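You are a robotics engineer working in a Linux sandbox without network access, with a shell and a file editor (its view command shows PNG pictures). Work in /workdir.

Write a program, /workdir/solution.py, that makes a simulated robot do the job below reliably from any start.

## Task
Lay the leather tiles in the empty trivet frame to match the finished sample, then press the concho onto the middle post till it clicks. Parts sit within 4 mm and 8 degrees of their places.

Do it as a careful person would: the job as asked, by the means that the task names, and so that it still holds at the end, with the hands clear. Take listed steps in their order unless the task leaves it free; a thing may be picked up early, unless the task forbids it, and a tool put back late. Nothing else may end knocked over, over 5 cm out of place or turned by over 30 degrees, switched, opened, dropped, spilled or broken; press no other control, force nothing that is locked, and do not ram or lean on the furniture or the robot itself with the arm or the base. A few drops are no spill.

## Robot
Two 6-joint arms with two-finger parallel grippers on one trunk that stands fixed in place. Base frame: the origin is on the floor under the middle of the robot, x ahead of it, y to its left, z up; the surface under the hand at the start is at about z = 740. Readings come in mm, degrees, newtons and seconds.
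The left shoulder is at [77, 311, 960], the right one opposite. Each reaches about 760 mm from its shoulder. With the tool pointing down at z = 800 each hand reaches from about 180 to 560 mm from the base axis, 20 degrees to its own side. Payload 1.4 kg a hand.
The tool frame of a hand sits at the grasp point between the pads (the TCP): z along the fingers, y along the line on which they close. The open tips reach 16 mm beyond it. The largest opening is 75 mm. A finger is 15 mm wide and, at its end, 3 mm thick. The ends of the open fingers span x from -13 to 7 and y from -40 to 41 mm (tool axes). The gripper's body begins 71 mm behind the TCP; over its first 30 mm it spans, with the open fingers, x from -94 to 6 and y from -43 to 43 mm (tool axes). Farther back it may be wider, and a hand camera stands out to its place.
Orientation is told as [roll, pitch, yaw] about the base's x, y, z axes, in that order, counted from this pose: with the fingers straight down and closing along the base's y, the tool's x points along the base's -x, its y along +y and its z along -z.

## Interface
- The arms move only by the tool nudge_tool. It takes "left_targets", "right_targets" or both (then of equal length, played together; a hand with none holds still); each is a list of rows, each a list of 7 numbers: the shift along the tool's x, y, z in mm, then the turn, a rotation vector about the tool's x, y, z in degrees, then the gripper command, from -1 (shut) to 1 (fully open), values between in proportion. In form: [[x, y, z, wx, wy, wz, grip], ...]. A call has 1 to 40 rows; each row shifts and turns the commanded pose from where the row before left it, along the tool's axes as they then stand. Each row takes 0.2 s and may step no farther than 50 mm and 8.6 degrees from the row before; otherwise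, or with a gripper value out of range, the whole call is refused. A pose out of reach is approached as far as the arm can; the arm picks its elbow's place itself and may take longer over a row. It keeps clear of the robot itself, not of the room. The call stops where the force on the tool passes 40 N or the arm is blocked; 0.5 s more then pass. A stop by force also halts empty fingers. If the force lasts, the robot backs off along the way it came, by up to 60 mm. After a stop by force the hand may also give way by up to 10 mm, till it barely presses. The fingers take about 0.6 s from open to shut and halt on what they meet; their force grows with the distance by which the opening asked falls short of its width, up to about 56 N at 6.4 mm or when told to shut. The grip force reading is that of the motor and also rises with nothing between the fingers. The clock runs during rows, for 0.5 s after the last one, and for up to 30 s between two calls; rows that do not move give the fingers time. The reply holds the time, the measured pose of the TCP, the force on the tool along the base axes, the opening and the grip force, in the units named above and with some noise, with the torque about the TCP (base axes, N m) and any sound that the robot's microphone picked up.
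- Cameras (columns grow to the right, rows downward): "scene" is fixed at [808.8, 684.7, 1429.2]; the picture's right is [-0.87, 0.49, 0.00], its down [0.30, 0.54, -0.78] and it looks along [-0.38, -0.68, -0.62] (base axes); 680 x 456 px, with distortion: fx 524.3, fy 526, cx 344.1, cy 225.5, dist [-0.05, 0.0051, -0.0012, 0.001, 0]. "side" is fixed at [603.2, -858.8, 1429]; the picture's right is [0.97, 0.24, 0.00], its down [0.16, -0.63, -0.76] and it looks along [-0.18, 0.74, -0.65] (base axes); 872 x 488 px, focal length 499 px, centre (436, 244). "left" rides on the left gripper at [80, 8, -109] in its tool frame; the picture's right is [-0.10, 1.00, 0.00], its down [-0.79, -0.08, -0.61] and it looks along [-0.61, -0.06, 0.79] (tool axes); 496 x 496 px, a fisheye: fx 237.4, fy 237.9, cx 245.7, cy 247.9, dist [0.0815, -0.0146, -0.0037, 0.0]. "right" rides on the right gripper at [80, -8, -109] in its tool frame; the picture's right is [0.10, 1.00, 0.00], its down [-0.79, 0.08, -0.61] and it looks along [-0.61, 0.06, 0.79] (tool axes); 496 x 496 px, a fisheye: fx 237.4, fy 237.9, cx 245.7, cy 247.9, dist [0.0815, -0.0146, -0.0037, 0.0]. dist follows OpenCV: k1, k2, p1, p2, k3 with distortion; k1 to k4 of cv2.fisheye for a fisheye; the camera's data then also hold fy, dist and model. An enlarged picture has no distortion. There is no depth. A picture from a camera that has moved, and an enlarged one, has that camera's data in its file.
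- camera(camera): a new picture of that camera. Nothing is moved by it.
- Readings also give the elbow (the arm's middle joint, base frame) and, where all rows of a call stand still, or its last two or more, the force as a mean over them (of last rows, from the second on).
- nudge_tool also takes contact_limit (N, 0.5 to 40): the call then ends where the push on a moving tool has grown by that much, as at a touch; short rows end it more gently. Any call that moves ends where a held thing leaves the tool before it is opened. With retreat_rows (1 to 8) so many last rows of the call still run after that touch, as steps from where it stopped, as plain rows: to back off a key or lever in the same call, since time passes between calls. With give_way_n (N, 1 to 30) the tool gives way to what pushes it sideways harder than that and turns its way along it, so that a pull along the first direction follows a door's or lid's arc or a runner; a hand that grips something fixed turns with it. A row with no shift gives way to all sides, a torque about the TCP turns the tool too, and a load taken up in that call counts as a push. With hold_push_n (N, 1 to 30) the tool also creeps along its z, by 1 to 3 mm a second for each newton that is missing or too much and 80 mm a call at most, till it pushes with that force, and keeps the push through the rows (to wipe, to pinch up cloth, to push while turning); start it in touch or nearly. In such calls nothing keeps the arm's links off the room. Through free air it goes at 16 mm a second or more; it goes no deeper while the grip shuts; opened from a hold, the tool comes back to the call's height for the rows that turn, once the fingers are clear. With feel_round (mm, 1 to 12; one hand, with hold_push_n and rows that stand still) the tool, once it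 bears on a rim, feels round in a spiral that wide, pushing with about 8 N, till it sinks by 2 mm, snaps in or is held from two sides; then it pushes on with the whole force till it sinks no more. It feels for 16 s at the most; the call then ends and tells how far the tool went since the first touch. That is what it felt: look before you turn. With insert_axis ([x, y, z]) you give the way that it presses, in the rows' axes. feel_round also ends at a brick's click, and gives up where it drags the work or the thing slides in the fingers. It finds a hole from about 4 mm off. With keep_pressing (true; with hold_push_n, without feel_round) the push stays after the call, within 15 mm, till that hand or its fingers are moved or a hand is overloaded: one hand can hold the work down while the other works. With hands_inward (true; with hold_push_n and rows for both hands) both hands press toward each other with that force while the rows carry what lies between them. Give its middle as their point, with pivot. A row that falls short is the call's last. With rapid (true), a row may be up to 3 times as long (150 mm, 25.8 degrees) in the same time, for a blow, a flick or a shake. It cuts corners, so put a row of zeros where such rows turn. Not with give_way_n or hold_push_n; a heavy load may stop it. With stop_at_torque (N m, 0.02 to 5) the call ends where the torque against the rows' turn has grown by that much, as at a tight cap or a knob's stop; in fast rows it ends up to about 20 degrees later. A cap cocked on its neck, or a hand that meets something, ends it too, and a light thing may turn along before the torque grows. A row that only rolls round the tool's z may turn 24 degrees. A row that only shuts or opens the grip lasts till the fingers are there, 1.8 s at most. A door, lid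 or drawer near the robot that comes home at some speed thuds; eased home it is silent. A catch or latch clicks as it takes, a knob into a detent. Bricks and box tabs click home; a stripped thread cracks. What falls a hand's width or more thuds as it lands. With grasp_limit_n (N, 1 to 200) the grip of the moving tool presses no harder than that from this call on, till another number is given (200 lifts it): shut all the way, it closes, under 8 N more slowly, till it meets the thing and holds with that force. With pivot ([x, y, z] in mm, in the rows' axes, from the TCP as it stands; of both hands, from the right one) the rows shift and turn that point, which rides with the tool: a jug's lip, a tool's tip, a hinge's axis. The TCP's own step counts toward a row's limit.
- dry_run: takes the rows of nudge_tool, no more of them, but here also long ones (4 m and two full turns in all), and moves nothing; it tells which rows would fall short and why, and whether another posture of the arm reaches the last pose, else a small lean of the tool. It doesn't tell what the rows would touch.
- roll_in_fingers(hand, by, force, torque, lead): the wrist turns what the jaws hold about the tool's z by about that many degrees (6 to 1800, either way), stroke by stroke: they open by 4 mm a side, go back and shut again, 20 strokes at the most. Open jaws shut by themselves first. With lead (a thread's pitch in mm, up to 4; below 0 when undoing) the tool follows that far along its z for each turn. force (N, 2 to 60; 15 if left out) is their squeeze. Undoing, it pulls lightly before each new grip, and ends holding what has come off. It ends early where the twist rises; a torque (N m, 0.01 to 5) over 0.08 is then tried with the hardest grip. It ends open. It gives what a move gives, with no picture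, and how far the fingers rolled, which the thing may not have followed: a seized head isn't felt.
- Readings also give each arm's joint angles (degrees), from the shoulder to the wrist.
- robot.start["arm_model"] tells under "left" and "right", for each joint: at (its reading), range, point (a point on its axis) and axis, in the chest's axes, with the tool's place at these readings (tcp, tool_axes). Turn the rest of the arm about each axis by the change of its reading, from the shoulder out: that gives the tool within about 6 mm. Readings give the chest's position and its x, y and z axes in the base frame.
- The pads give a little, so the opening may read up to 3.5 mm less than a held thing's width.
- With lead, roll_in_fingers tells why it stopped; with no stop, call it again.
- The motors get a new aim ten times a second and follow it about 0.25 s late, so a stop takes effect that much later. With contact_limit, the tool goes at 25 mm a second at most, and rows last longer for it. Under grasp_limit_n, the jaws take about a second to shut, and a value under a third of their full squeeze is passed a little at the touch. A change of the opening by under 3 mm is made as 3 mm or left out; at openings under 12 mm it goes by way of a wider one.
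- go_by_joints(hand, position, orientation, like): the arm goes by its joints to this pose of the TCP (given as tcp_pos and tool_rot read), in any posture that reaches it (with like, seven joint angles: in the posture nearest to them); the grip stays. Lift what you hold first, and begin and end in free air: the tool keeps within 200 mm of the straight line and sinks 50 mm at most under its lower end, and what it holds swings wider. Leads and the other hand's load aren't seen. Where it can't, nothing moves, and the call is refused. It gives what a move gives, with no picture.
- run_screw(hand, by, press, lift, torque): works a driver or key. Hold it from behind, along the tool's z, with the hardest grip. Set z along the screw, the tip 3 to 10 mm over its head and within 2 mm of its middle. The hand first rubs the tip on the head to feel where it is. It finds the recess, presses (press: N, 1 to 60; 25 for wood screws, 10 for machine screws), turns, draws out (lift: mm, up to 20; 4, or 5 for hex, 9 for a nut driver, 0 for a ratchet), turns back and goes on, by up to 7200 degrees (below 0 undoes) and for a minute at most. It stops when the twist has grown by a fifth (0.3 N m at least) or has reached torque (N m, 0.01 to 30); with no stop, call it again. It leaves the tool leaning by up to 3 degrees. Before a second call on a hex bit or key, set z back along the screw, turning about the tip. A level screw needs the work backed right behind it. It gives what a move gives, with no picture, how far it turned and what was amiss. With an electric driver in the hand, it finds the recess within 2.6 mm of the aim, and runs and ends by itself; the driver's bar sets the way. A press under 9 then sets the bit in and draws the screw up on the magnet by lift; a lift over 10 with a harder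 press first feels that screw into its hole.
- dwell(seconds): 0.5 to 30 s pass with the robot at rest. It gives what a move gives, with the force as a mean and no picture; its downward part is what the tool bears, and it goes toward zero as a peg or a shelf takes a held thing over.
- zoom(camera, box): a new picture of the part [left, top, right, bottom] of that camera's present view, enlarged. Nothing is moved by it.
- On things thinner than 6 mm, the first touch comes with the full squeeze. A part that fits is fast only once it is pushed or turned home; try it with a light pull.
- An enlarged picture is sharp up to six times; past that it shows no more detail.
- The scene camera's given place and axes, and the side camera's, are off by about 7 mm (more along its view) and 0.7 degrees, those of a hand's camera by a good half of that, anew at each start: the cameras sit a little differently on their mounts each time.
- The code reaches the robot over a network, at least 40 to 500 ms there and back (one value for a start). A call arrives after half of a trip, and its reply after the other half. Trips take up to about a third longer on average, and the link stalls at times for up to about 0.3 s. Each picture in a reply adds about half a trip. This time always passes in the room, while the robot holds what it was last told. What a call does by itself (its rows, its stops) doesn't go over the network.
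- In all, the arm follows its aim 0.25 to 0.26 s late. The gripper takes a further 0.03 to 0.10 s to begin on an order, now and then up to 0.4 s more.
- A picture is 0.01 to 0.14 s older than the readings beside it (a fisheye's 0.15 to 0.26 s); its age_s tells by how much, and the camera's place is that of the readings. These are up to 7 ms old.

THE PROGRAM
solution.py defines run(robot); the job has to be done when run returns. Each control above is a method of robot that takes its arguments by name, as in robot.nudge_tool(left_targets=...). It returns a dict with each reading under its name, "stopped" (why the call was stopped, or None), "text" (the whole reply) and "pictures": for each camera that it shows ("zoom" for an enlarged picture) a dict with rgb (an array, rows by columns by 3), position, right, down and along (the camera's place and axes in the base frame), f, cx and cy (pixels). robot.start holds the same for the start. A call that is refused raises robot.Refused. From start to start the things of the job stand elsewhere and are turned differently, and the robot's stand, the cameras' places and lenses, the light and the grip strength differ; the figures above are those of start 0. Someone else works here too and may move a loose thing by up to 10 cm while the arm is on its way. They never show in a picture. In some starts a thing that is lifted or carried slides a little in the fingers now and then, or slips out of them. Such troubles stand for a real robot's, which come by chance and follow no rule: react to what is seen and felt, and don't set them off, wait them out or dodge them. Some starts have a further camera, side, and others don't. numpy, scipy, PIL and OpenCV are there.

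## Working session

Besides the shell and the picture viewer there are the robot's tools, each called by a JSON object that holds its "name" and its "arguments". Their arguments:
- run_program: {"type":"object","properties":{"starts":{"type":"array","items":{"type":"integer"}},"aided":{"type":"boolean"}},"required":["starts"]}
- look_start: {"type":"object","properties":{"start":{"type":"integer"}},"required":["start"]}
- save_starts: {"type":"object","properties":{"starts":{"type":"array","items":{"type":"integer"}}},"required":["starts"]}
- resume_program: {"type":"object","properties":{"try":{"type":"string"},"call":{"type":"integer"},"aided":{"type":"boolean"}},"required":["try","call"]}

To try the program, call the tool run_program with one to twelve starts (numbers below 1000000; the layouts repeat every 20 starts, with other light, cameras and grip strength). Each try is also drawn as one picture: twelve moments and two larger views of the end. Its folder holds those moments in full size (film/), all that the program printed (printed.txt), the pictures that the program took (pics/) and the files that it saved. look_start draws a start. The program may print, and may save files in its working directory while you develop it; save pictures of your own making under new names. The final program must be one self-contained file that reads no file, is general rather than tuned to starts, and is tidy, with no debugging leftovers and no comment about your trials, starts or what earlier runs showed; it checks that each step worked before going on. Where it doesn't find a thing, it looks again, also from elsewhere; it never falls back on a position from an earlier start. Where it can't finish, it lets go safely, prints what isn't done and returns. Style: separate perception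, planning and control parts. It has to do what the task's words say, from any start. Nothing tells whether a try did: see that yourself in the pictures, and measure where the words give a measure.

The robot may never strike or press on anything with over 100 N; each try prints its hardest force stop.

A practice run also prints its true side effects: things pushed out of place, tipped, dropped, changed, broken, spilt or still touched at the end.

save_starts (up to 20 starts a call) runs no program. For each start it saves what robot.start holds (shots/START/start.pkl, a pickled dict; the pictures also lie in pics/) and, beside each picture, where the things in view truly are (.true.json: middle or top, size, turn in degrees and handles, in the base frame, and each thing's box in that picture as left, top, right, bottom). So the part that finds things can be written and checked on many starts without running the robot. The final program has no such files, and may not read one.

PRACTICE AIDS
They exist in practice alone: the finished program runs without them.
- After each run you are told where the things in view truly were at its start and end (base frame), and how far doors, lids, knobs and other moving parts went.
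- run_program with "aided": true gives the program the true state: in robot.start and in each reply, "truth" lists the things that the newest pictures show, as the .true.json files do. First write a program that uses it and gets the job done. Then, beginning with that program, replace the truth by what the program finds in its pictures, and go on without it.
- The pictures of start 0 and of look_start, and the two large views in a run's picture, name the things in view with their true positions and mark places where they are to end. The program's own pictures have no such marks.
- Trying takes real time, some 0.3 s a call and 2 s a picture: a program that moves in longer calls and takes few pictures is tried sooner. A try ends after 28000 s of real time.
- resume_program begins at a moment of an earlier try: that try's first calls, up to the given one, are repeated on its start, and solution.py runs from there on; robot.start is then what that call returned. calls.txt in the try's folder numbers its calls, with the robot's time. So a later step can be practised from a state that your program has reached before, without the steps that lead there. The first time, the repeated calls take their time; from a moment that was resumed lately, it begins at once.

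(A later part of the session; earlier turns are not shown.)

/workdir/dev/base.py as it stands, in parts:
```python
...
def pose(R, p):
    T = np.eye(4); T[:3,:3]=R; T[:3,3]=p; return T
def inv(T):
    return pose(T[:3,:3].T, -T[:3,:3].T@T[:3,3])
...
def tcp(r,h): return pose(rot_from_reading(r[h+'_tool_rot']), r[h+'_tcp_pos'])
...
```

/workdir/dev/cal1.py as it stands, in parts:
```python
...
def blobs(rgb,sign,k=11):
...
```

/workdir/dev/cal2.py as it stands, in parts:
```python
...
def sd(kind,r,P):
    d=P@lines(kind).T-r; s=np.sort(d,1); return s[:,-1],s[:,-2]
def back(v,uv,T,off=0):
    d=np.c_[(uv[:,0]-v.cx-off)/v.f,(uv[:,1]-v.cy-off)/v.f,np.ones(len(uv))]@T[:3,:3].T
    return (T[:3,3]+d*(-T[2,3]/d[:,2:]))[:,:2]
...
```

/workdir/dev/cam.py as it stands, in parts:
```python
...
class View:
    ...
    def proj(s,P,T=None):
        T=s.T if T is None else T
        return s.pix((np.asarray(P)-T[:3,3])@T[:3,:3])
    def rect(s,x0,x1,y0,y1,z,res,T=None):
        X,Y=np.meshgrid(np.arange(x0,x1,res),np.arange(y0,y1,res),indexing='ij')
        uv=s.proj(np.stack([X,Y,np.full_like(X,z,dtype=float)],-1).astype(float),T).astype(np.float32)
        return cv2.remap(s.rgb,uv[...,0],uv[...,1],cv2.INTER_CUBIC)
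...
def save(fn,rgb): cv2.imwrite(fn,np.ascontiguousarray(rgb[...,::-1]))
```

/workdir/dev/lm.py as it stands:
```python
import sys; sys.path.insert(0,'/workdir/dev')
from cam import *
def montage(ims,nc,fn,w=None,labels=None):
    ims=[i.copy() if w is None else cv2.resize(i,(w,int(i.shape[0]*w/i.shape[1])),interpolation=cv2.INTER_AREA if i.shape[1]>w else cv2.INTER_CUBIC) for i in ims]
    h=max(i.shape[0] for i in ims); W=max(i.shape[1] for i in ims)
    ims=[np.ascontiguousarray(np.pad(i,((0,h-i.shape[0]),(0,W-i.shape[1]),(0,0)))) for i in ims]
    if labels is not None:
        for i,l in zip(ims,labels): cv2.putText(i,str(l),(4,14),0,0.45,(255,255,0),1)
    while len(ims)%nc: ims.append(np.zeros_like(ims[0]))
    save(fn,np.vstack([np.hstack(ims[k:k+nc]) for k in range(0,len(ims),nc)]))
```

View /workdir/tmp/a.png

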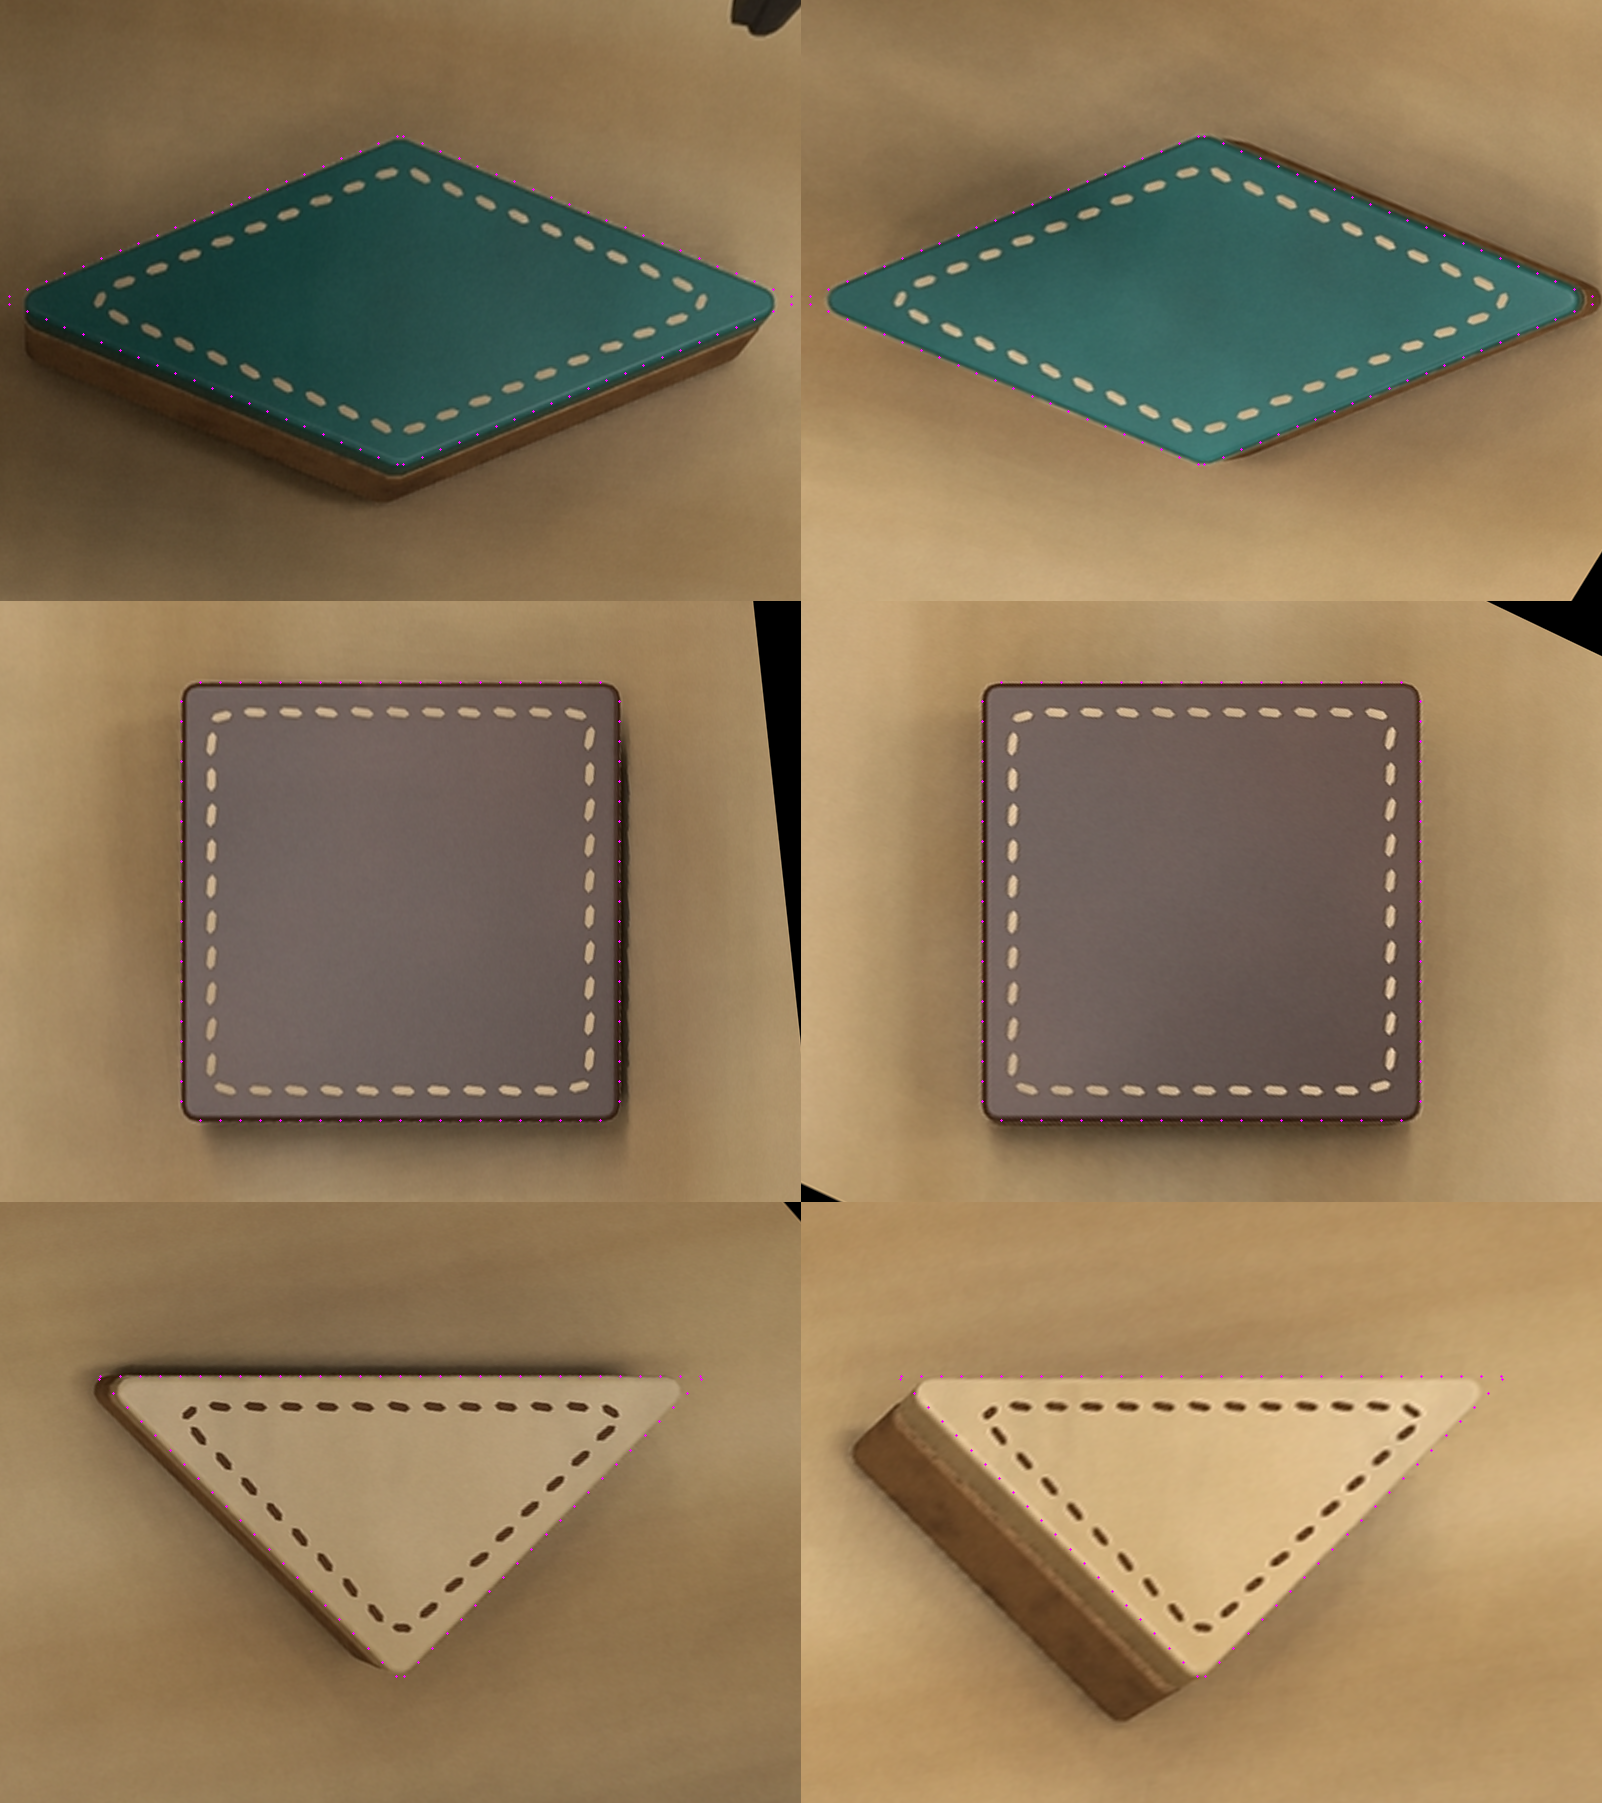

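```bash
cd /workdir; cat > dev/cal3.py <<'EOF'
import sys; sys.path.insert(0,'/workdir/dev')
from cal2 import *
A=45.; HALF=A*(1+2**-.5)
RS=dict(s=18.9,d=12.31,t=9.58)
SL=[]
for k in range(8):
    a=22.5+45*k; SL.append(('d',*(rz(a)[:2,:2]@[A*np.cos(np.pi/8),0]),a))
for k in range(4):
    SL.append(('s',*(rz(90*k)[:2,:2]@[HALF-A/2]*1 if False else rz(90*k)[:2,:2]@np.array([HALF-A/2,HALF-A/2])),90*k))
    SL.append(('t',*(rz(90*k)[:2,:2]@np.array([HALF-A*(1-2**-.5),0])),90*k+180))
def dist_all(W,pol):
    D=[];D2=[]
    for kind,x,y,a in SL:
        d1,d2=sd(kind,RS[kind],(W-[x,y])@rz(a)[:2,:2]); d1=np.where((pol<0)==(kind=='t'),d1,99); D.append(d1);D2.append(d2)
    D=np.array(D);j=np.abs(D).argmin(0); i=np.arange(len(W))
    return D[j,i],np.array(D2)[j,i],j
if __name__=='__main__':
    log=[l for l in pickle.load(open('runs/005_start0/log.pkl','rb')) if l['kind']=='pic']
    v=View(log[44]['pic'])
    b1=blobs(v.rgb,1,7); b2=blobs(v.rgb,-1,7); b=np.vstack([b1,b2]); pol=np.r_[np.ones(len(b1)),-np.ones(len(b2))]
    s=496/440
    ip=np.array([[966-880,579-440],[1247-880,617-440],[1186-880,796-440],[1095-880,714-440],[1105-880,651-440]])*s
    op=np.array([[-76,-76,0],[-76,76,0],[76,76,0],[0,0,3],[-45,0,0]],float)
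    ok,rv,tv=cv2.solvePnP(op,ip,np.array([[v.f,0,v.cx],[0,v.f,v.cy],[0,0,1]]),None,flags=cv2.SOLVEPNP_SQPNP)
    T0=inv(pose(cv2.Rodrigues(rv)[0],tv.ravel()))
    mk=lambda c: pose(cv2.Rodrigues(np.radians(c[:3]))[0]@T0[:3,:3],T0[:3,3]+c[3:])
    x=np.zeros(6); keep=np.abs(back(v,b,T0)).max(1)<77; b=b[keep];pol=pol[keep]
    for fs in (1,0.3,0.1):
        x=least_squares(lambda c:dist_all(back(v,b,mk(c)),pol)[0],x,loss='cauchy',f_scale=fs).x
    T=mk(x); W=back(v,b,T); d1,d2,j=dist_all(W,pol); ok=(abs(d1)<0.5)&(d2<-2)
    print(len(b),ok.sum(),d1[ok].std()); print('sample in base',v.T@inv(T))
    for k,(kind,x0,y0,a) in enumerate(SL):
        m=ok&(j==k)
        if m.sum()>12: print(kind,m.sum(),least_squares(lambda c:sd(kind,RS[kind],(W[m]-[x0,y0]-c[:2])@rz(a+c[2])[:2,:2])[0],np.zeros(3)).x)
    im=v.rect(-115,110,-115,115,0,0.2,T); save('tmp/a.png',im)
    pickle.dump(T,open('tmp/sampleT.pkl','wb'))
EOF
python3 dev/cal3.py
```

```text
534 403 0.03443389314978672
sample in base [[   0.98     0.023   -0.2    648.575]
 [  -0.028    0.999   -0.021 -108.751]
 [   0.199    0.026    0.98   788.166]
 [   0.       0.       0.       1.   ]]
d 24 [-0.01  -0.009 -0.039]
d 29 [ 0.027  0.02  -0.028]
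d 32 [-0.004 -0.011  0.01 ]
d 31 [-0.013 -0.003 -0.018]
d 32 [ 0.003 -0.007  0.019]
d 32 [ 0.004 -0.007 -0.018]
d 24 [ 0.    -0.    -0.002]
d 26 [-0.011 -0.002 -0.012]
s 21 [-0.015 -0.009 -0.042]
s 38 [-0.019  0.01   0.022]
t 25 [0.004 0.022 0.084]
s 37 [0.008 0.014 0.052]
t 27 [0.012 0.013 0.016]
```

View /workdir/tmp/a.png

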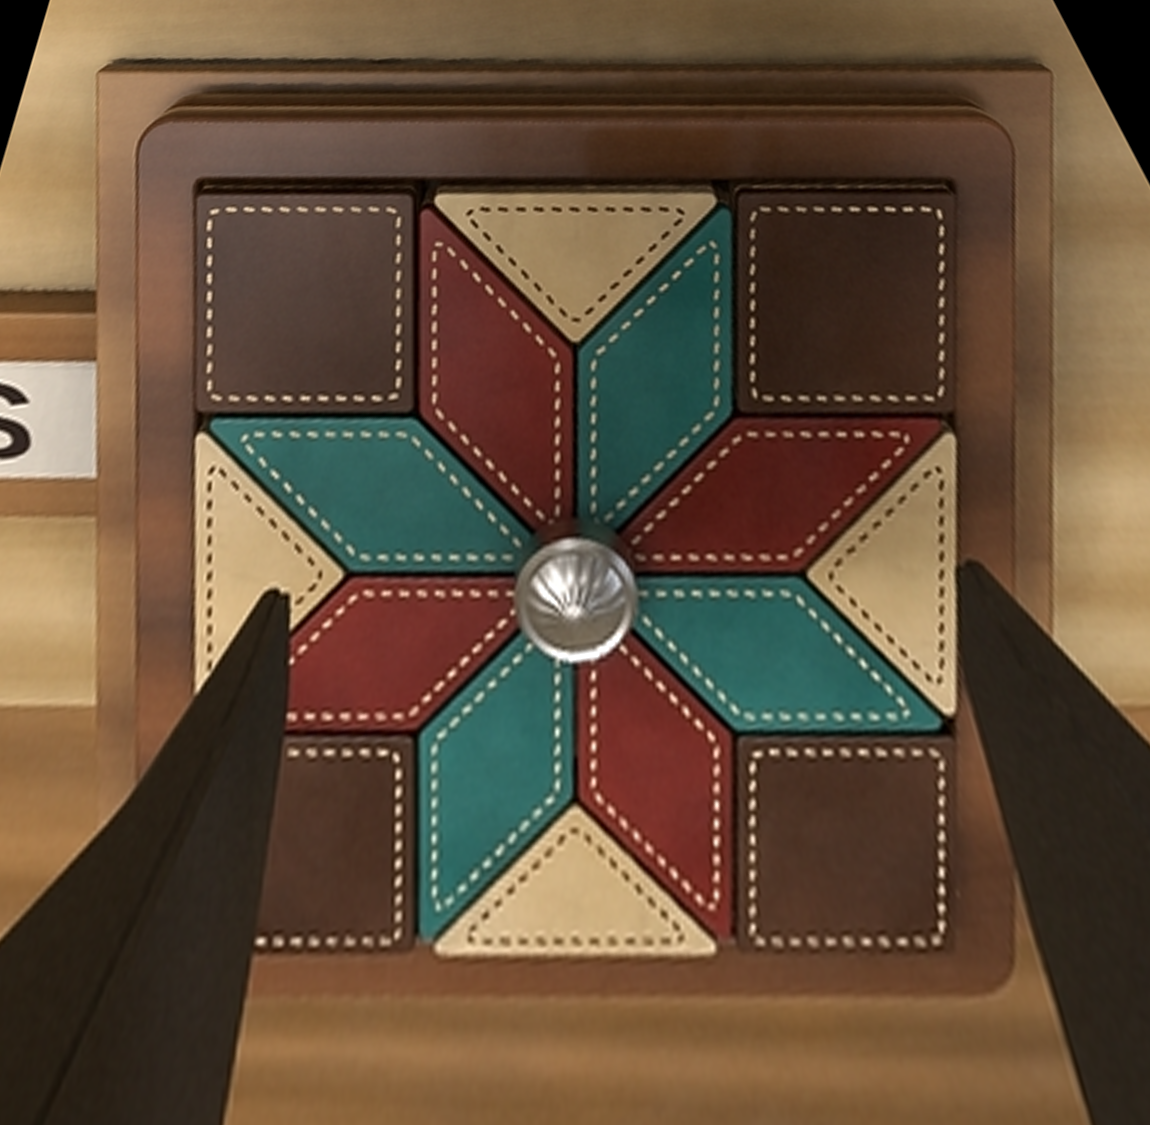

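```bash
cd /workdir; cat > tmp/r.py <<'EOF'
import sys; sys.path.insert(0,'dev')
from lm import *
log=[l for l in pickle.load(open('runs/005_start0/log.pkl','rb')) if l['kind']=='pic']
S=[(i,l) for i,l in enumerate(log) if l['tag']=='frame' and l['box'] is not None]
montage([l['pic']['rgb'] for i,l in S],3,'tmp/a.png',labels=[(i,l['tag'],l['pic']['f']) for i,l in S],w=620)
im=cv2.imread('runs/003_start0/pics/001_zoom.png')[...,::-1]
montage([im[270:370,160:300],im[330:430,540:680],im[50:150,270:410],im[170:270,380:520]],2,'tmp/b.png',w=700)
EOF
python3 tmp/r.py
```

```text
(no output)
```

View /workdir/tmp/a.png

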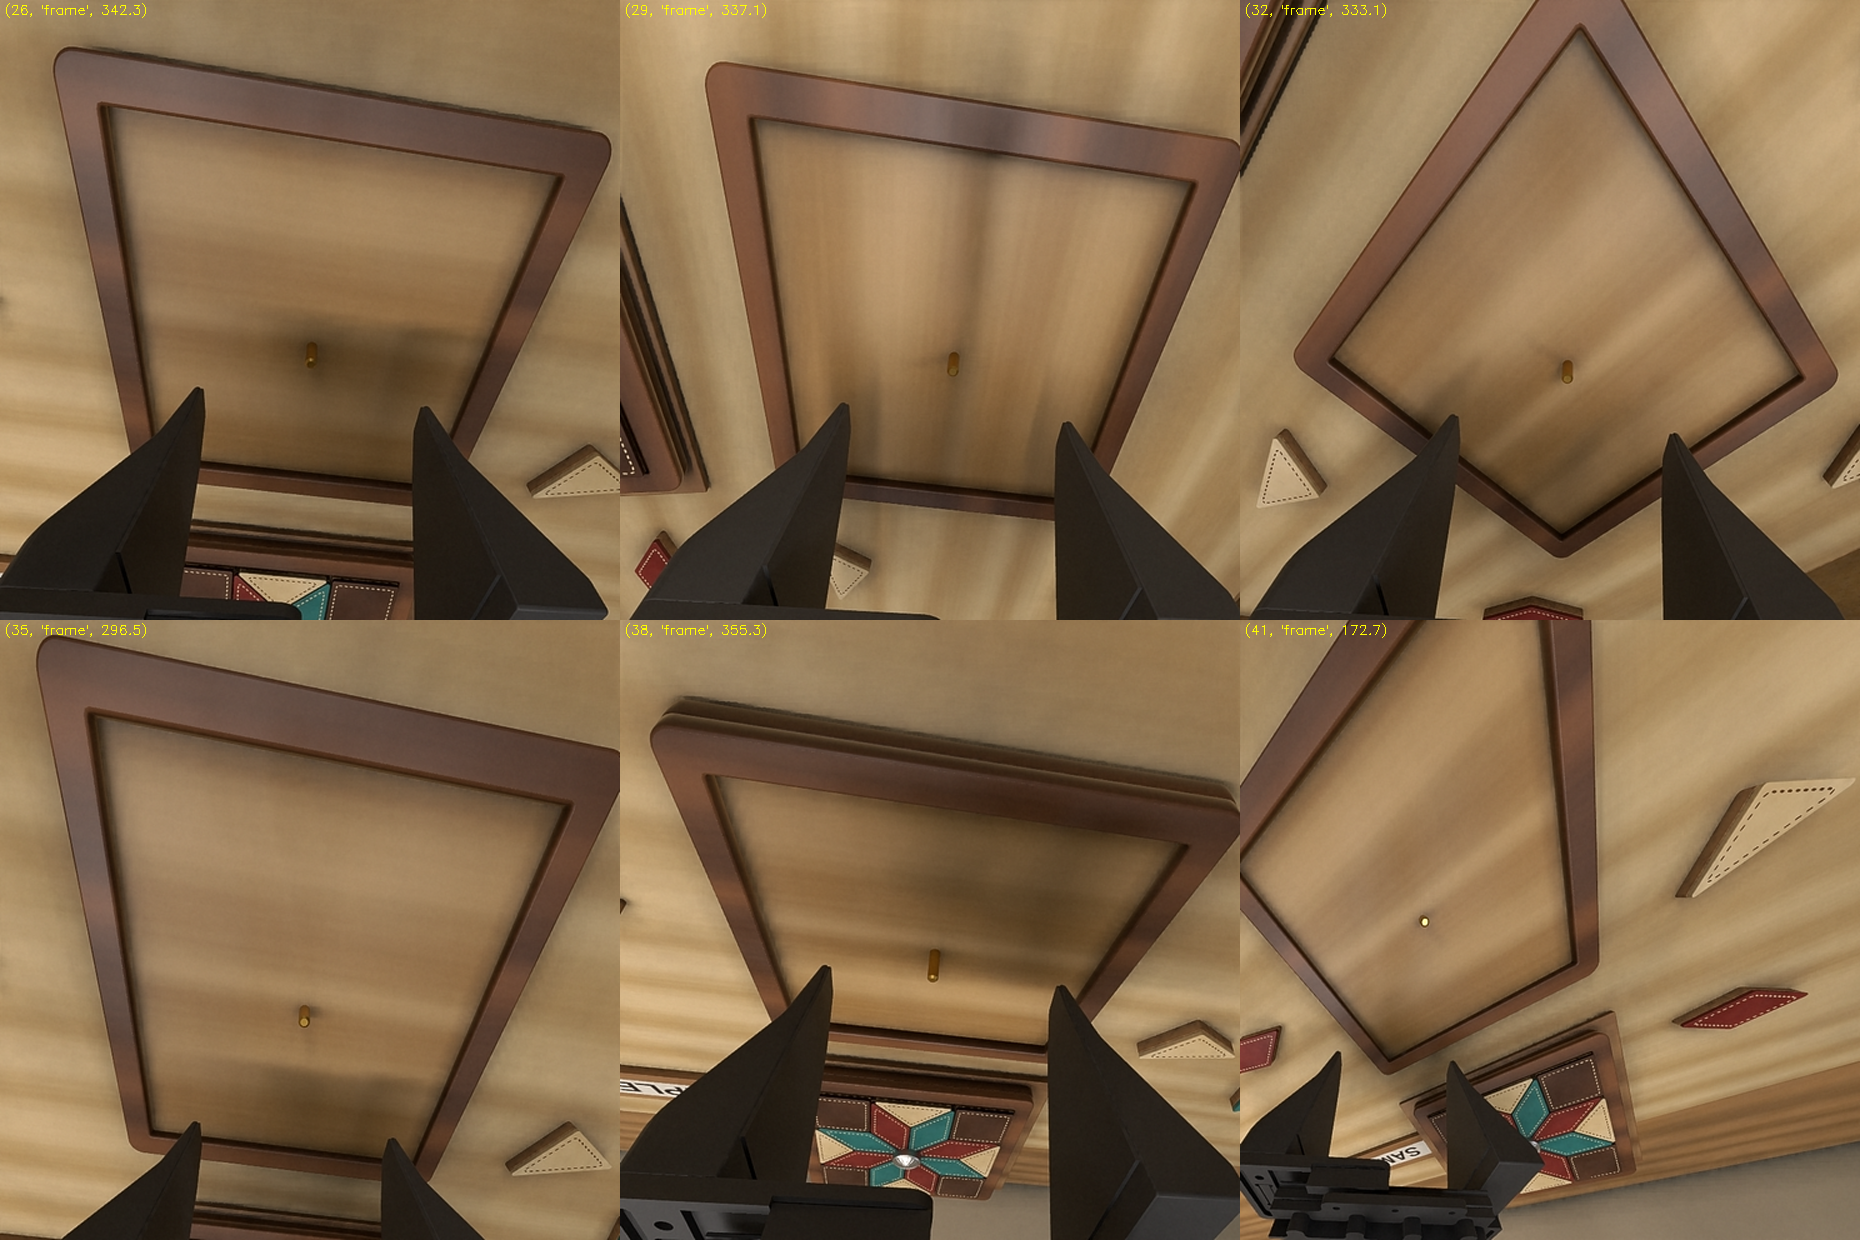

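View /workdir/tmp/b.png

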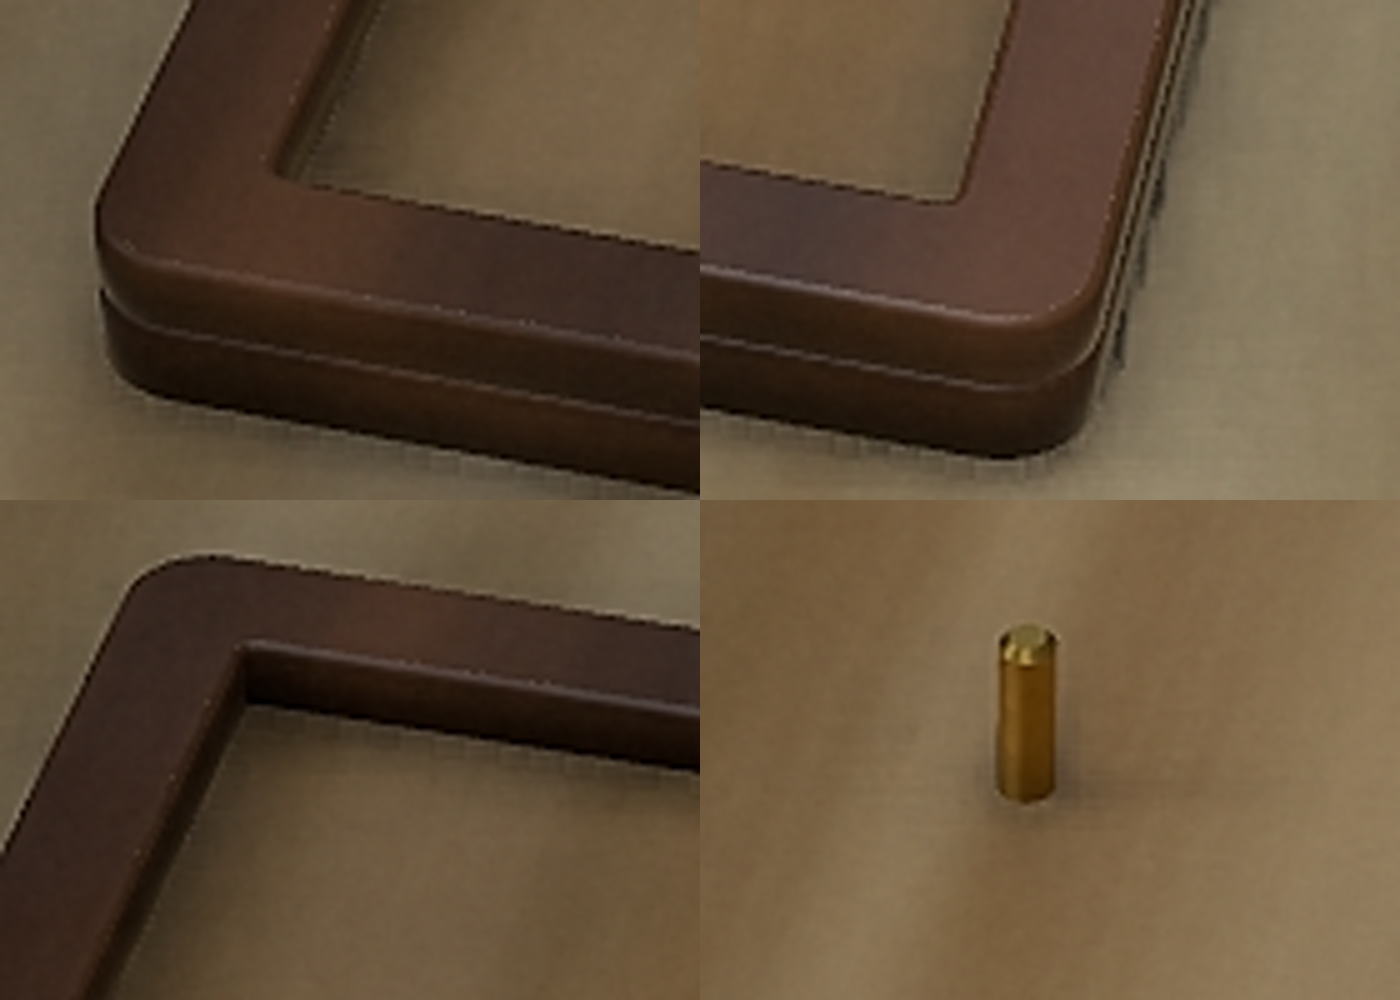

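```bash
cd /workdir; cat > dev/cal4.py <<'EOF'
import sys; sys.path.insert(0,'/workdir/dev')
from cal3 import *
# frame coords: z=0 at tile top plane
def edge_pts(cam,prm,inner=True):
    Ro,Ri,Ht,Hf,H0,rb,rbi=prm; P=[];N=[];K=[]
    for k in range(4):
        n=rz(90*k)[:,0]; t=rz(90*k)[:,1]; cu=cam@n; cz=cam[2]
        def tang(u0,z0,r,sg):
            d=np.array([u0-cu,z0-cz]); d/=np.linalg.norm(d); m=np.array([-d[1],d[0]])*sg
            return u0+r*m[0],z0+r*m[1]
        L=[]
        if cu<84: L.append((*tang(Ro-rb,Ht-rb,rb,1),1,0,78))
        elif cu>110: L.append((Ro,H0,1,1,78))
        if inner:
            if cu>84: L.append((*tang(Ri+rbi,Ht-rbi,rbi,-1),-1,2,70))
            elif cu<55: L.append((Ri,Hf,-1,3,70))
        for u,z,sg,kind,ext in L:
            for s in np.arange(-ext,ext+.1,2.0): P.append(n*u+t*s+[0,0,z]); N.append((t,n*sg)); K.append(kind)
    return np.array(P),np.array(N),np.array(K)
def search(v,T,P,N,rng):
    g=cv2.GaussianBlur(v.rgb[...,1].astype(np.float32),(0,0),0.7)
    p=v.proj(P,T); t=v.proj(P+N[:,0],T)-p; o=v.proj(P+N[:,1],T)-p
    t/=np.linalg.norm(t,axis=1)[:,None]; n=np.c_[-t[:,1],t[:,0]]; n*=np.sign((n*o).sum(1))[:,None]
    s=np.arange(-rng-1,rng+1.01,0.25)
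    prof=0
    for a in (-1.5,0,1.5):
        q=(p[:,None]+n[:,None]*s[None,:,None]+t[:,None]*a).astype(np.float32)
        prof=prof+cv2.remap(g,q[...,0],q[...,1],cv2.INTER_CUBIC)/3
    d=prof[:,4:]-prof[:,:-4]; s2=s[2:-2]; j=d[:,1:-1].argmax(1)+1; i=np.arange(len(p))
    a,b,c=d[i,j-1],d[i,j],d[i,j+1]; off=s2[j]+0.25*0.5*(a-c)/np.minimum(a-2*b+c,-1e-6)
    ok=(b>6)&(p>rng+3).all(1)&(p<np.array(v.rgb.shape[1::-1])-rng-3).all(1)&(prof[i,np.maximum(j-8,0)]>0)
    return p+n*off[:,None],n,ok
def mkT(T0,c): return pose(cv2.Rodrigues(np.radians(c[:3]))[0]@T0[:3,:3],T0[:3,3]+c[3:])
def track(v,T,prm,inner=True,rngs=(20,10,4,2)):
    for rng in rngs:
        P,N,K=edge_pts(T[:3,3],prm,inner); q,n,ok=search(v,T,P,N,rng)
        f=lambda c:((v.proj(P[ok],mkT(T,c))-q[ok])*n[ok]).sum(1)
        r=least_squares(f,np.zeros(6),loss='cauchy',f_scale=max(rng/8,0.3)); T=mkT(T,r.x)
    return T,r.fun
if __name__=='__main__':
    log=[l for l in pickle.load(open('runs/005_start0/log.pkl','rb')) if l['kind']=='pic']
    T44=pickle.load(open('tmp/sampleT.pkl','rb')); S=View(log[44]['pic']).T@inv(T44)
    views=[]
    for i in (44,46,48):
        v=View(log[i]['pic']); T=inv(S)@v.T
        b1=blobs(v.rgb,1,7); b2=blobs(v.rgb,-1,7); b=np.vstack([b1,b2]); pol=np.r_[np.ones(len(b1)),-np.ones(len(b2))]
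        keep=np.abs(back(v,b,T)).max(1)<77; b=b[keep];pol=pol[keep]
        for fs in (2,1,0.3,0.1):
            r=least_squares(lambda c:dist_all(back(v,b,mkT(T,c)),pol)[0],np.zeros(6),loss='cauchy',f_scale=fs); T=mkT(T,r.x)
        print(i,(abs(r.fun)<.15).sum(),T[:3,3]); views.append([v,T,False])
    prm=np.array([90,77.5,-3.5,-11,-19,1.5,1.])
    for i in (26,29,32,35,38,41,0):
        v=View(log[i]['pic']); T=v.T.copy()
        T=pose(cv2.Rodrigues(np.radians([-1.2,-2.4,1.8]))[0]@T[:3,:3],T[:3,3]-[425,-105,768]+[-2,0,2])
        T,f=track(v,T,prm); print(i,(abs(f)<.5).mean(),len(f),T[:3,3]+[425,-105,768]-v.T[:3,3],np.degrees(cv2.Rodrigues(T[:3,:3]@v.T[:3,:3].T)[0].ravel())); views.append([v,T,True])
    for it in range(4):
        data=[]
        for v,T,inner in views:
            P,N,K=edge_pts(T[:3,3],prm,inner); q,n,ok=search(v,T,P,N,4 if it<2 else 2)
            if not inner: ok&=K==0
            data.append((q,n,ok,K))
        def res(x):
            out=[]
            for k,((v,T,inner),(q,n,ok,K)) in enumerate(zip(views,data)):
                T2=mkT(T,x[7+6*k:13+6*k]) if inner else T
                P,_,_=edge_pts(T[:3,3],x[:7],inner)
                out.append(((v.proj(P[ok],T2)-q[ok])*n[ok]).sum(1))
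            return np.r_[np.concatenate(out),(x[5:7]-[1.5,1])*2,x[7:25]]
        r=least_squares(res,np.r_[prm,np.zeros(6*len(views))],loss='cauchy',f_scale=0.3); prm=r.x[:7]; print(prm)
        for k,w in enumerate(views): w[1]=mkT(w[1],r.x[7+6*k:13+6*k])
    k=0; ims=[]
    for (v,T,inner),(q,n,ok,K) in zip(views,data):
        e=r.fun[k:k+ok.sum()]; k+=ok.sum()
        print([(kk,int((K[ok]==kk).sum()),np.median(e[K[ok]==kk]).round(2),np.median(abs(e[K[ok]==kk])).round(2)) for kk in range(4) if (K[ok]==kk).any()],T[:3,3])
        im=v.rgb.copy()
        for p,ee in zip(q[ok],e): cv2.circle(im,tuple(int(round(a)) for a in p),1,(0,255,0) if abs(ee)<.5 else (255,0,0),-1)
        ims.append(im)
    montage(ims[:8],4,'tmp/a.png'); pickle.dump((views,prm),open('tmp/cal4.pkl','wb'))
EOF
python3 dev/cal4.py
```

```text
44 453 [-164.239   -2.222  204.828]
46 453 [-158.178  -67.239  191.282]
48 440 [-142.269  -33.987  178.057]
26 0.8682505399568035 463 [-6.591  2.303 -1.75 ] [-1.212 -3.116  1.737]
29 0.9936440677966102 472 [-0.302  1.968  5.438] [-0.432 -2.173  1.579]
32 0.9690909090909091 550 [0.416 4.245 8.03 ] [-0.579 -1.756  1.59 ]
35 0.8968531468531469 572 [-5.741  3.258 -1.212] [-1.331 -2.81   1.842]
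38 0.7085714285714285 525 [-4.338  1.25  -0.547] [-1.355 -2.783  1.355]
41 0.9455645161290323 496 [-5.873  3.369 -0.856] [-1.942 -2.599  1.585]
0 0.8396946564885496 393 [-7.052  2.168 -0.678] [-1.246 -3.375  1.729]
[ 90.08   77.629  -5.055 -11.512 -22.017  -0.15   -0.393]
[ 90.082  77.628  -5.041 -11.51  -22.001  -0.122  -0.357]
[ 90.076  77.631  -5.039 -11.482 -21.966  -0.169  -0.418]
[ 90.075  77.631  -5.033 -11.48  -21.958  -0.165  -0.412]
[(0, 171, np.float64(-0.07), np.float64(0.08))] [-164.239   -2.222  204.828]
[(0, 166, np.float64(-0.08), np.float64(0.13))] [-158.178  -67.239  191.282]
[(0, 186, np.float64(0.13), np.float64(0.19))] [-142.269  -33.987  178.057]
[(0, 208, np.float64(0.0), np.float64(0.06)), (2, 71, np.float64(-0.02), np.float64(0.03)), (3, 185, np.float64(0.05), np.float64(0.11))] [-90.505  -4.781 168.211]
[(0, 287, np.float64(-0.01), np.float64(0.04)), (3, 185, np.float64(-0.01), np.float64(0.05))] [  1.27  -77.623 174.854]
[(0, 283, np.float64(-0.04), np.float64(0.08)), (3, 268, np.float64(-0.04), np.float64(0.09))] [ 52.626 -51.34  177.35 ]
[(0, 298, np.float64(0.02), np.float64(0.06)), (3, 275, np.float64(-0.0), np.float64(0.13))] [-51.935  -4.964 168.261]
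[(0, 207, np.float64(0.03), np.float64(0.05)), (1, 79, np.float64(0.01), np.float64(0.22)), (2, 63, np.float64(0.0), np.float64(0.1)), (3, 182, np.float64(0.02), np.float64(0.07))] [-164.139   -6.306  124.761]
[(0, 238, np.float64(-0.09), np.float64(0.11)), (3, 258, np.float64(-0.14), np.float64(0.16))] [-18.037  -6.341 160.466]
[(0, 154, np.float64(0.1), np.float64(0.11)), (2, 68, np.float64(-0.0), np.float64(0.02)), (3, 172, np.float64(0.07), np.float64(0.13))] [-93.103  -6.95  156.083]
```

View /workdir/tmp/a.png

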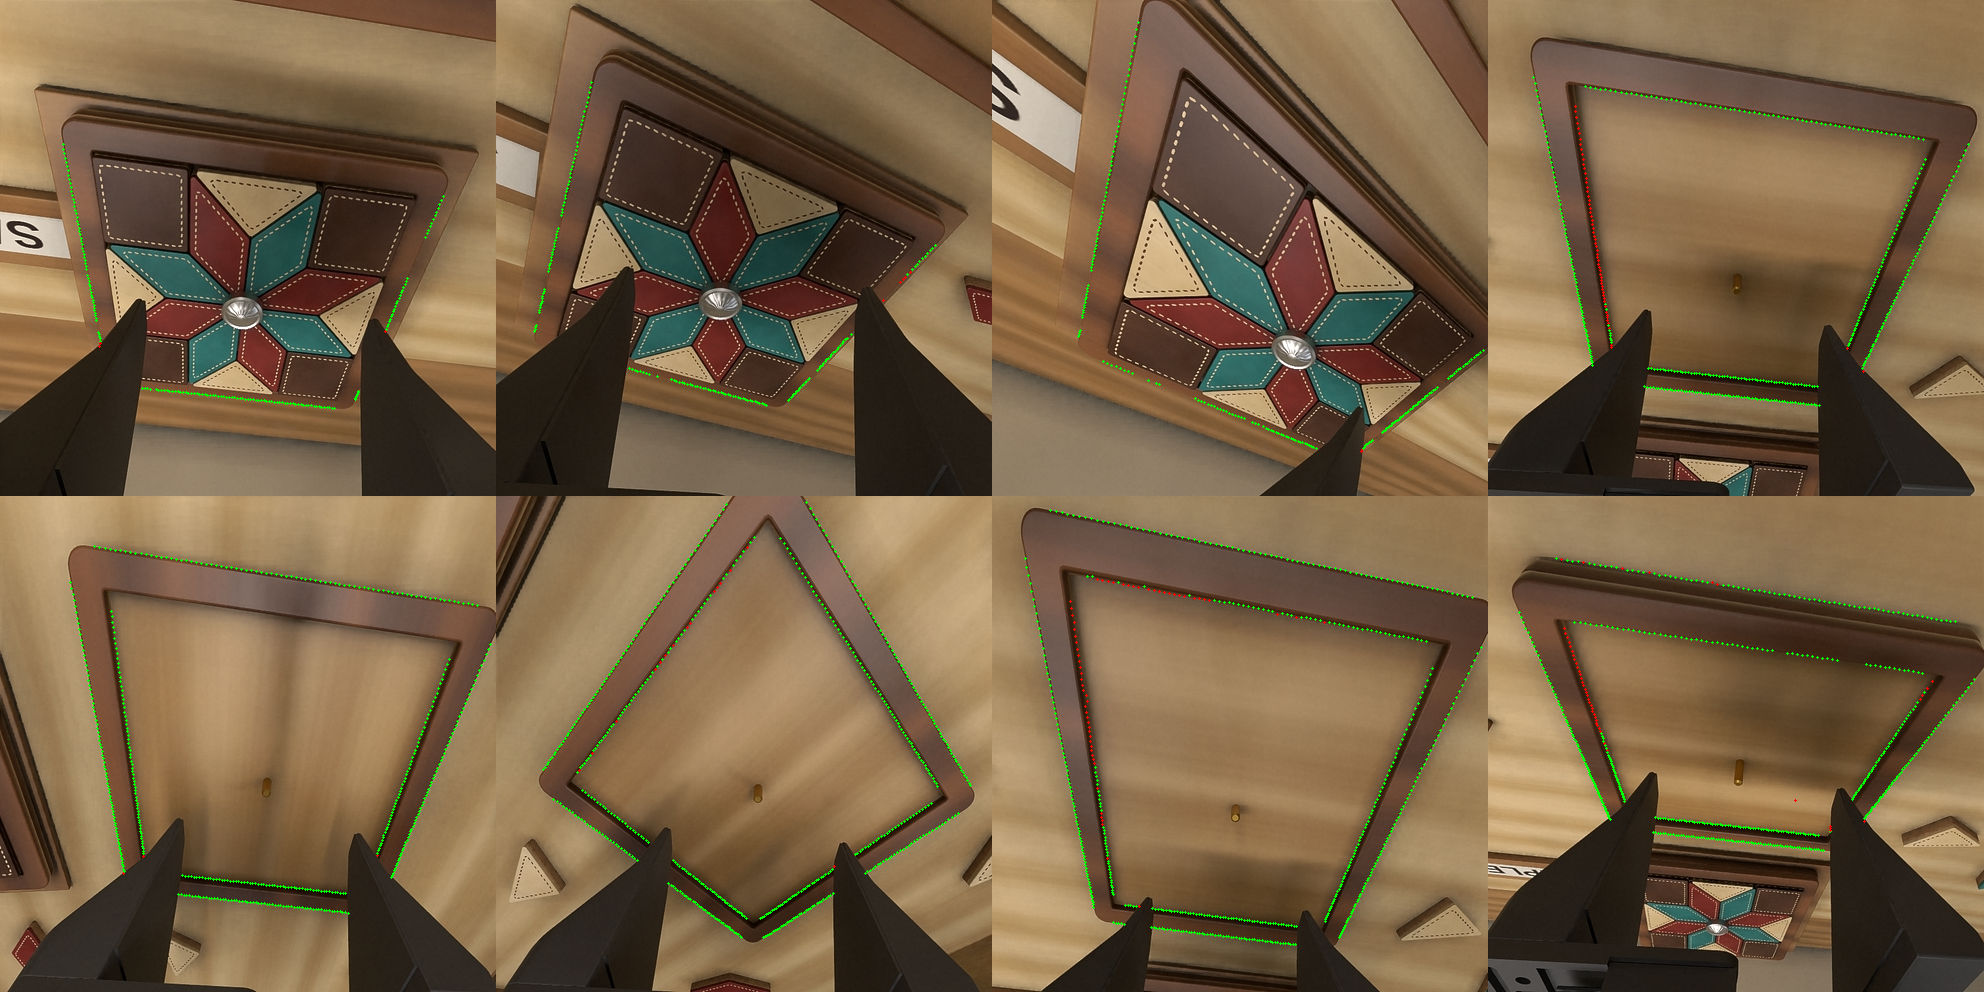

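```bash
cd /workdir; cat > tmp/r.py <<'EOF'
import sys; sys.path.insert(0,'/workdir/dev')
from cal4 import *
from kin import *
np.set_printoptions(suppress=True,precision=2,linewidth=200)
log=[l for l in pickle.load(open('runs/005_start0/log.pkl','rb')) if l['kind']=='pic']
views,prm=pickle.load(open('tmp/cal4.pkl','rb'))
st=pickle.load(open('shots/0/start.pkl','rb'))
M=pose(View(st['pictures']['right']).T[:3,:3],View(st['pictures']['right']).T[:3,3]); M=inv(tcp(st,'right'))@M
for i,l in enumerate(log):
    if l['tag']!='db': continue
    v=View(l['pic']); T=v.T.copy()
    T=pose(cv2.Rodrigues(np.radians([-1.2,-3.2,1.8]))[0]@T[:3,:3],T[:3,3]-[425,-105,768]+[-7,2,0])
    T,f=track(v,T,prm,rngs=(8,4,2,2)); T[:3,3]+=[425,-105,768]
    A=T@inv(M); B=v.T@inv(M); C=tcp(l['r'],'right')
    print(i,C[:3,3],B[:3,3]-C[:3,3],A[:3,3]-B[:3,3],A[:3,3]-C[:3,3],np.degrees(cv2.Rodrigues(T[:3,:3]@v.T[:3,:3].T)[0].ravel()))
EOF
python3 tmp/r.py
```

```text
0 [ 419.6 -105.5  816.8] [ 0.22 -0.73 -0.37] [-1.11  2.4   3.86] [-0.89  1.66  3.49] [-1.24 -3.31  1.73]
1 [ 424.2 -104.8  815.9] [-0.19 -0.31  0.1 ] [-1.13  2.97  2.37] [-1.32  2.66  2.46] [-1.21 -3.34  1.78]
2 [ 426.  -104.7  816. ] [ 0.02 -0.38 -0.37] [-1.48  3.11  2.59] [-1.45  2.73  2.22] [-1.22 -3.34  1.8 ]
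3 [ 422.3 -105.6  814.7] [ 0.01 -0.24 -0.23] [-0.91  1.89  2.05] [-0.9   1.65  1.82] [-1.26 -3.26  1.67]
4 [ 419.6 -105.2  814.8] [-0.13 -0.16 -0.25] [-0.3   1.05  2.1 ] [-0.43  0.88  1.85] [-1.25 -3.24  1.56]
5 [ 416.4 -105.4  813.4] [-0.16 -0.3  -0.17] [-0.06  0.93  1.98] [-0.22  0.64  1.81] [-1.23 -3.22  1.56]
6 [ 414.3 -105.5  814.6] [-0.17 -0.31 -0.14] [-0.21  1.35  2.01] [-0.38  1.04  1.87] [-1.2  -3.25  1.6 ]
7 [ 417.8 -104.4  815.5] [-0.22 -0.35 -0.2 ] [-0.56  1.94  2.54] [-0.78  1.6   2.34] [-1.18 -3.33  1.63]
8 [ 421.1 -104.   815.4] [-0.1  -0.32 -0.22] [-1.23  2.92  2.77] [-1.33  2.59  2.55] [-1.19 -3.34  1.8 ]
9 [ 420.2 -101.6  815.5] [ 0.26 -0.34 -0.13] [-0.27  1.29  2.48] [-0.01  0.95  2.35] [-1.2  -3.32  1.54]
10 [420.5 -99.4 816.1] [-0.04 -0.17 -0.33] [-0.49  1.13  2.49] [-0.53  0.96  2.16] [-1.19 -3.34  1.54]
11 [ 419.6 -101.6  815. ] [ 0.32  0.01 -0.21] [-1.28  2.46  2.23] [-0.97  2.47  2.02] [-1.19 -3.33  1.73]
12 [ 420.1 -105.2  814.9] [-0.11 -0.48 -0.22] [-1.45  3.13  2.16] [-1.56  2.65  1.93] [-1.21 -3.26  1.81]
13 [ 419.6 -107.7  814.1] [-0.01 -0.29 -0.4 ] [-1.41  2.91  2.27] [-1.42  2.62  1.87] [-1.25 -3.24  1.83]
14 [ 419.8 -111.3  814.7] [-0.27 -0.28 -0.17] [-1.34  3.03  2.06] [-1.61  2.74  1.9 ] [-1.25 -3.23  1.8 ]
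15 [ 420.1 -108.3  815.8] [-0.03 -0.39 -0.29] [-0.37  1.23  2.39] [-0.4   0.84  2.1 ] [-1.24 -3.23  1.53]
16 [ 420.4 -106.4  815.9] [ 0.24 -0.17 -0.04] [-0.48  1.18  2.59] [-0.24  1.01  2.55] [-1.23 -3.3   1.53]
17 [ 420.1 -105.6  817.1] [-0.28 -0.25 -0.19] [-0.33  1.42  2.23] [-0.61  1.17  2.04] [-1.22 -3.27  1.6 ]
18 [ 420.  -105.2  819.8] [ 0.08 -0.27 -0.1 ] [-0.54  1.22  1.92] [-0.46  0.96  1.82] [-1.23 -3.25  1.57]
19 [ 419.5 -105.1  818.1] [ 0.11 -0.39  0.3 ] [-0.45  1.25  2.27] [-0.34  0.86  2.58] [-1.21 -3.29  1.57]
20 [ 419.9 -105.6  815. ] [-0.54 -0.33 -0.44] [-0.17  1.78  2.9 ] [-0.71  1.45  2.46] [-1.24 -3.26  1.59]
21 [ 419.5 -105.8  813.2] [ 0.03 -0.58 -0.19] [-0.67  2.04  2.3 ] [-0.64  1.46  2.11] [-1.21 -3.28  1.66]
22 [ 420.1 -105.6  809.7] [-0.18 -0.16 -0.12] [-0.56  1.74  2.58] [-0.74  1.58  2.45] [-1.2  -3.27  1.66]
23 [ 420.1 -105.1  811.2] [-0.15 -0.4  -0.18] [-0.52  1.58  2.07] [-0.67  1.18  1.89] [-1.22 -3.26  1.63]
24 [ 420.3 -105.4  812.8] [-0.17 -0.21 -0.  ] [-0.62  1.82  2.08] [-0.79  1.61  2.07] [-1.22 -3.24  1.66]
```

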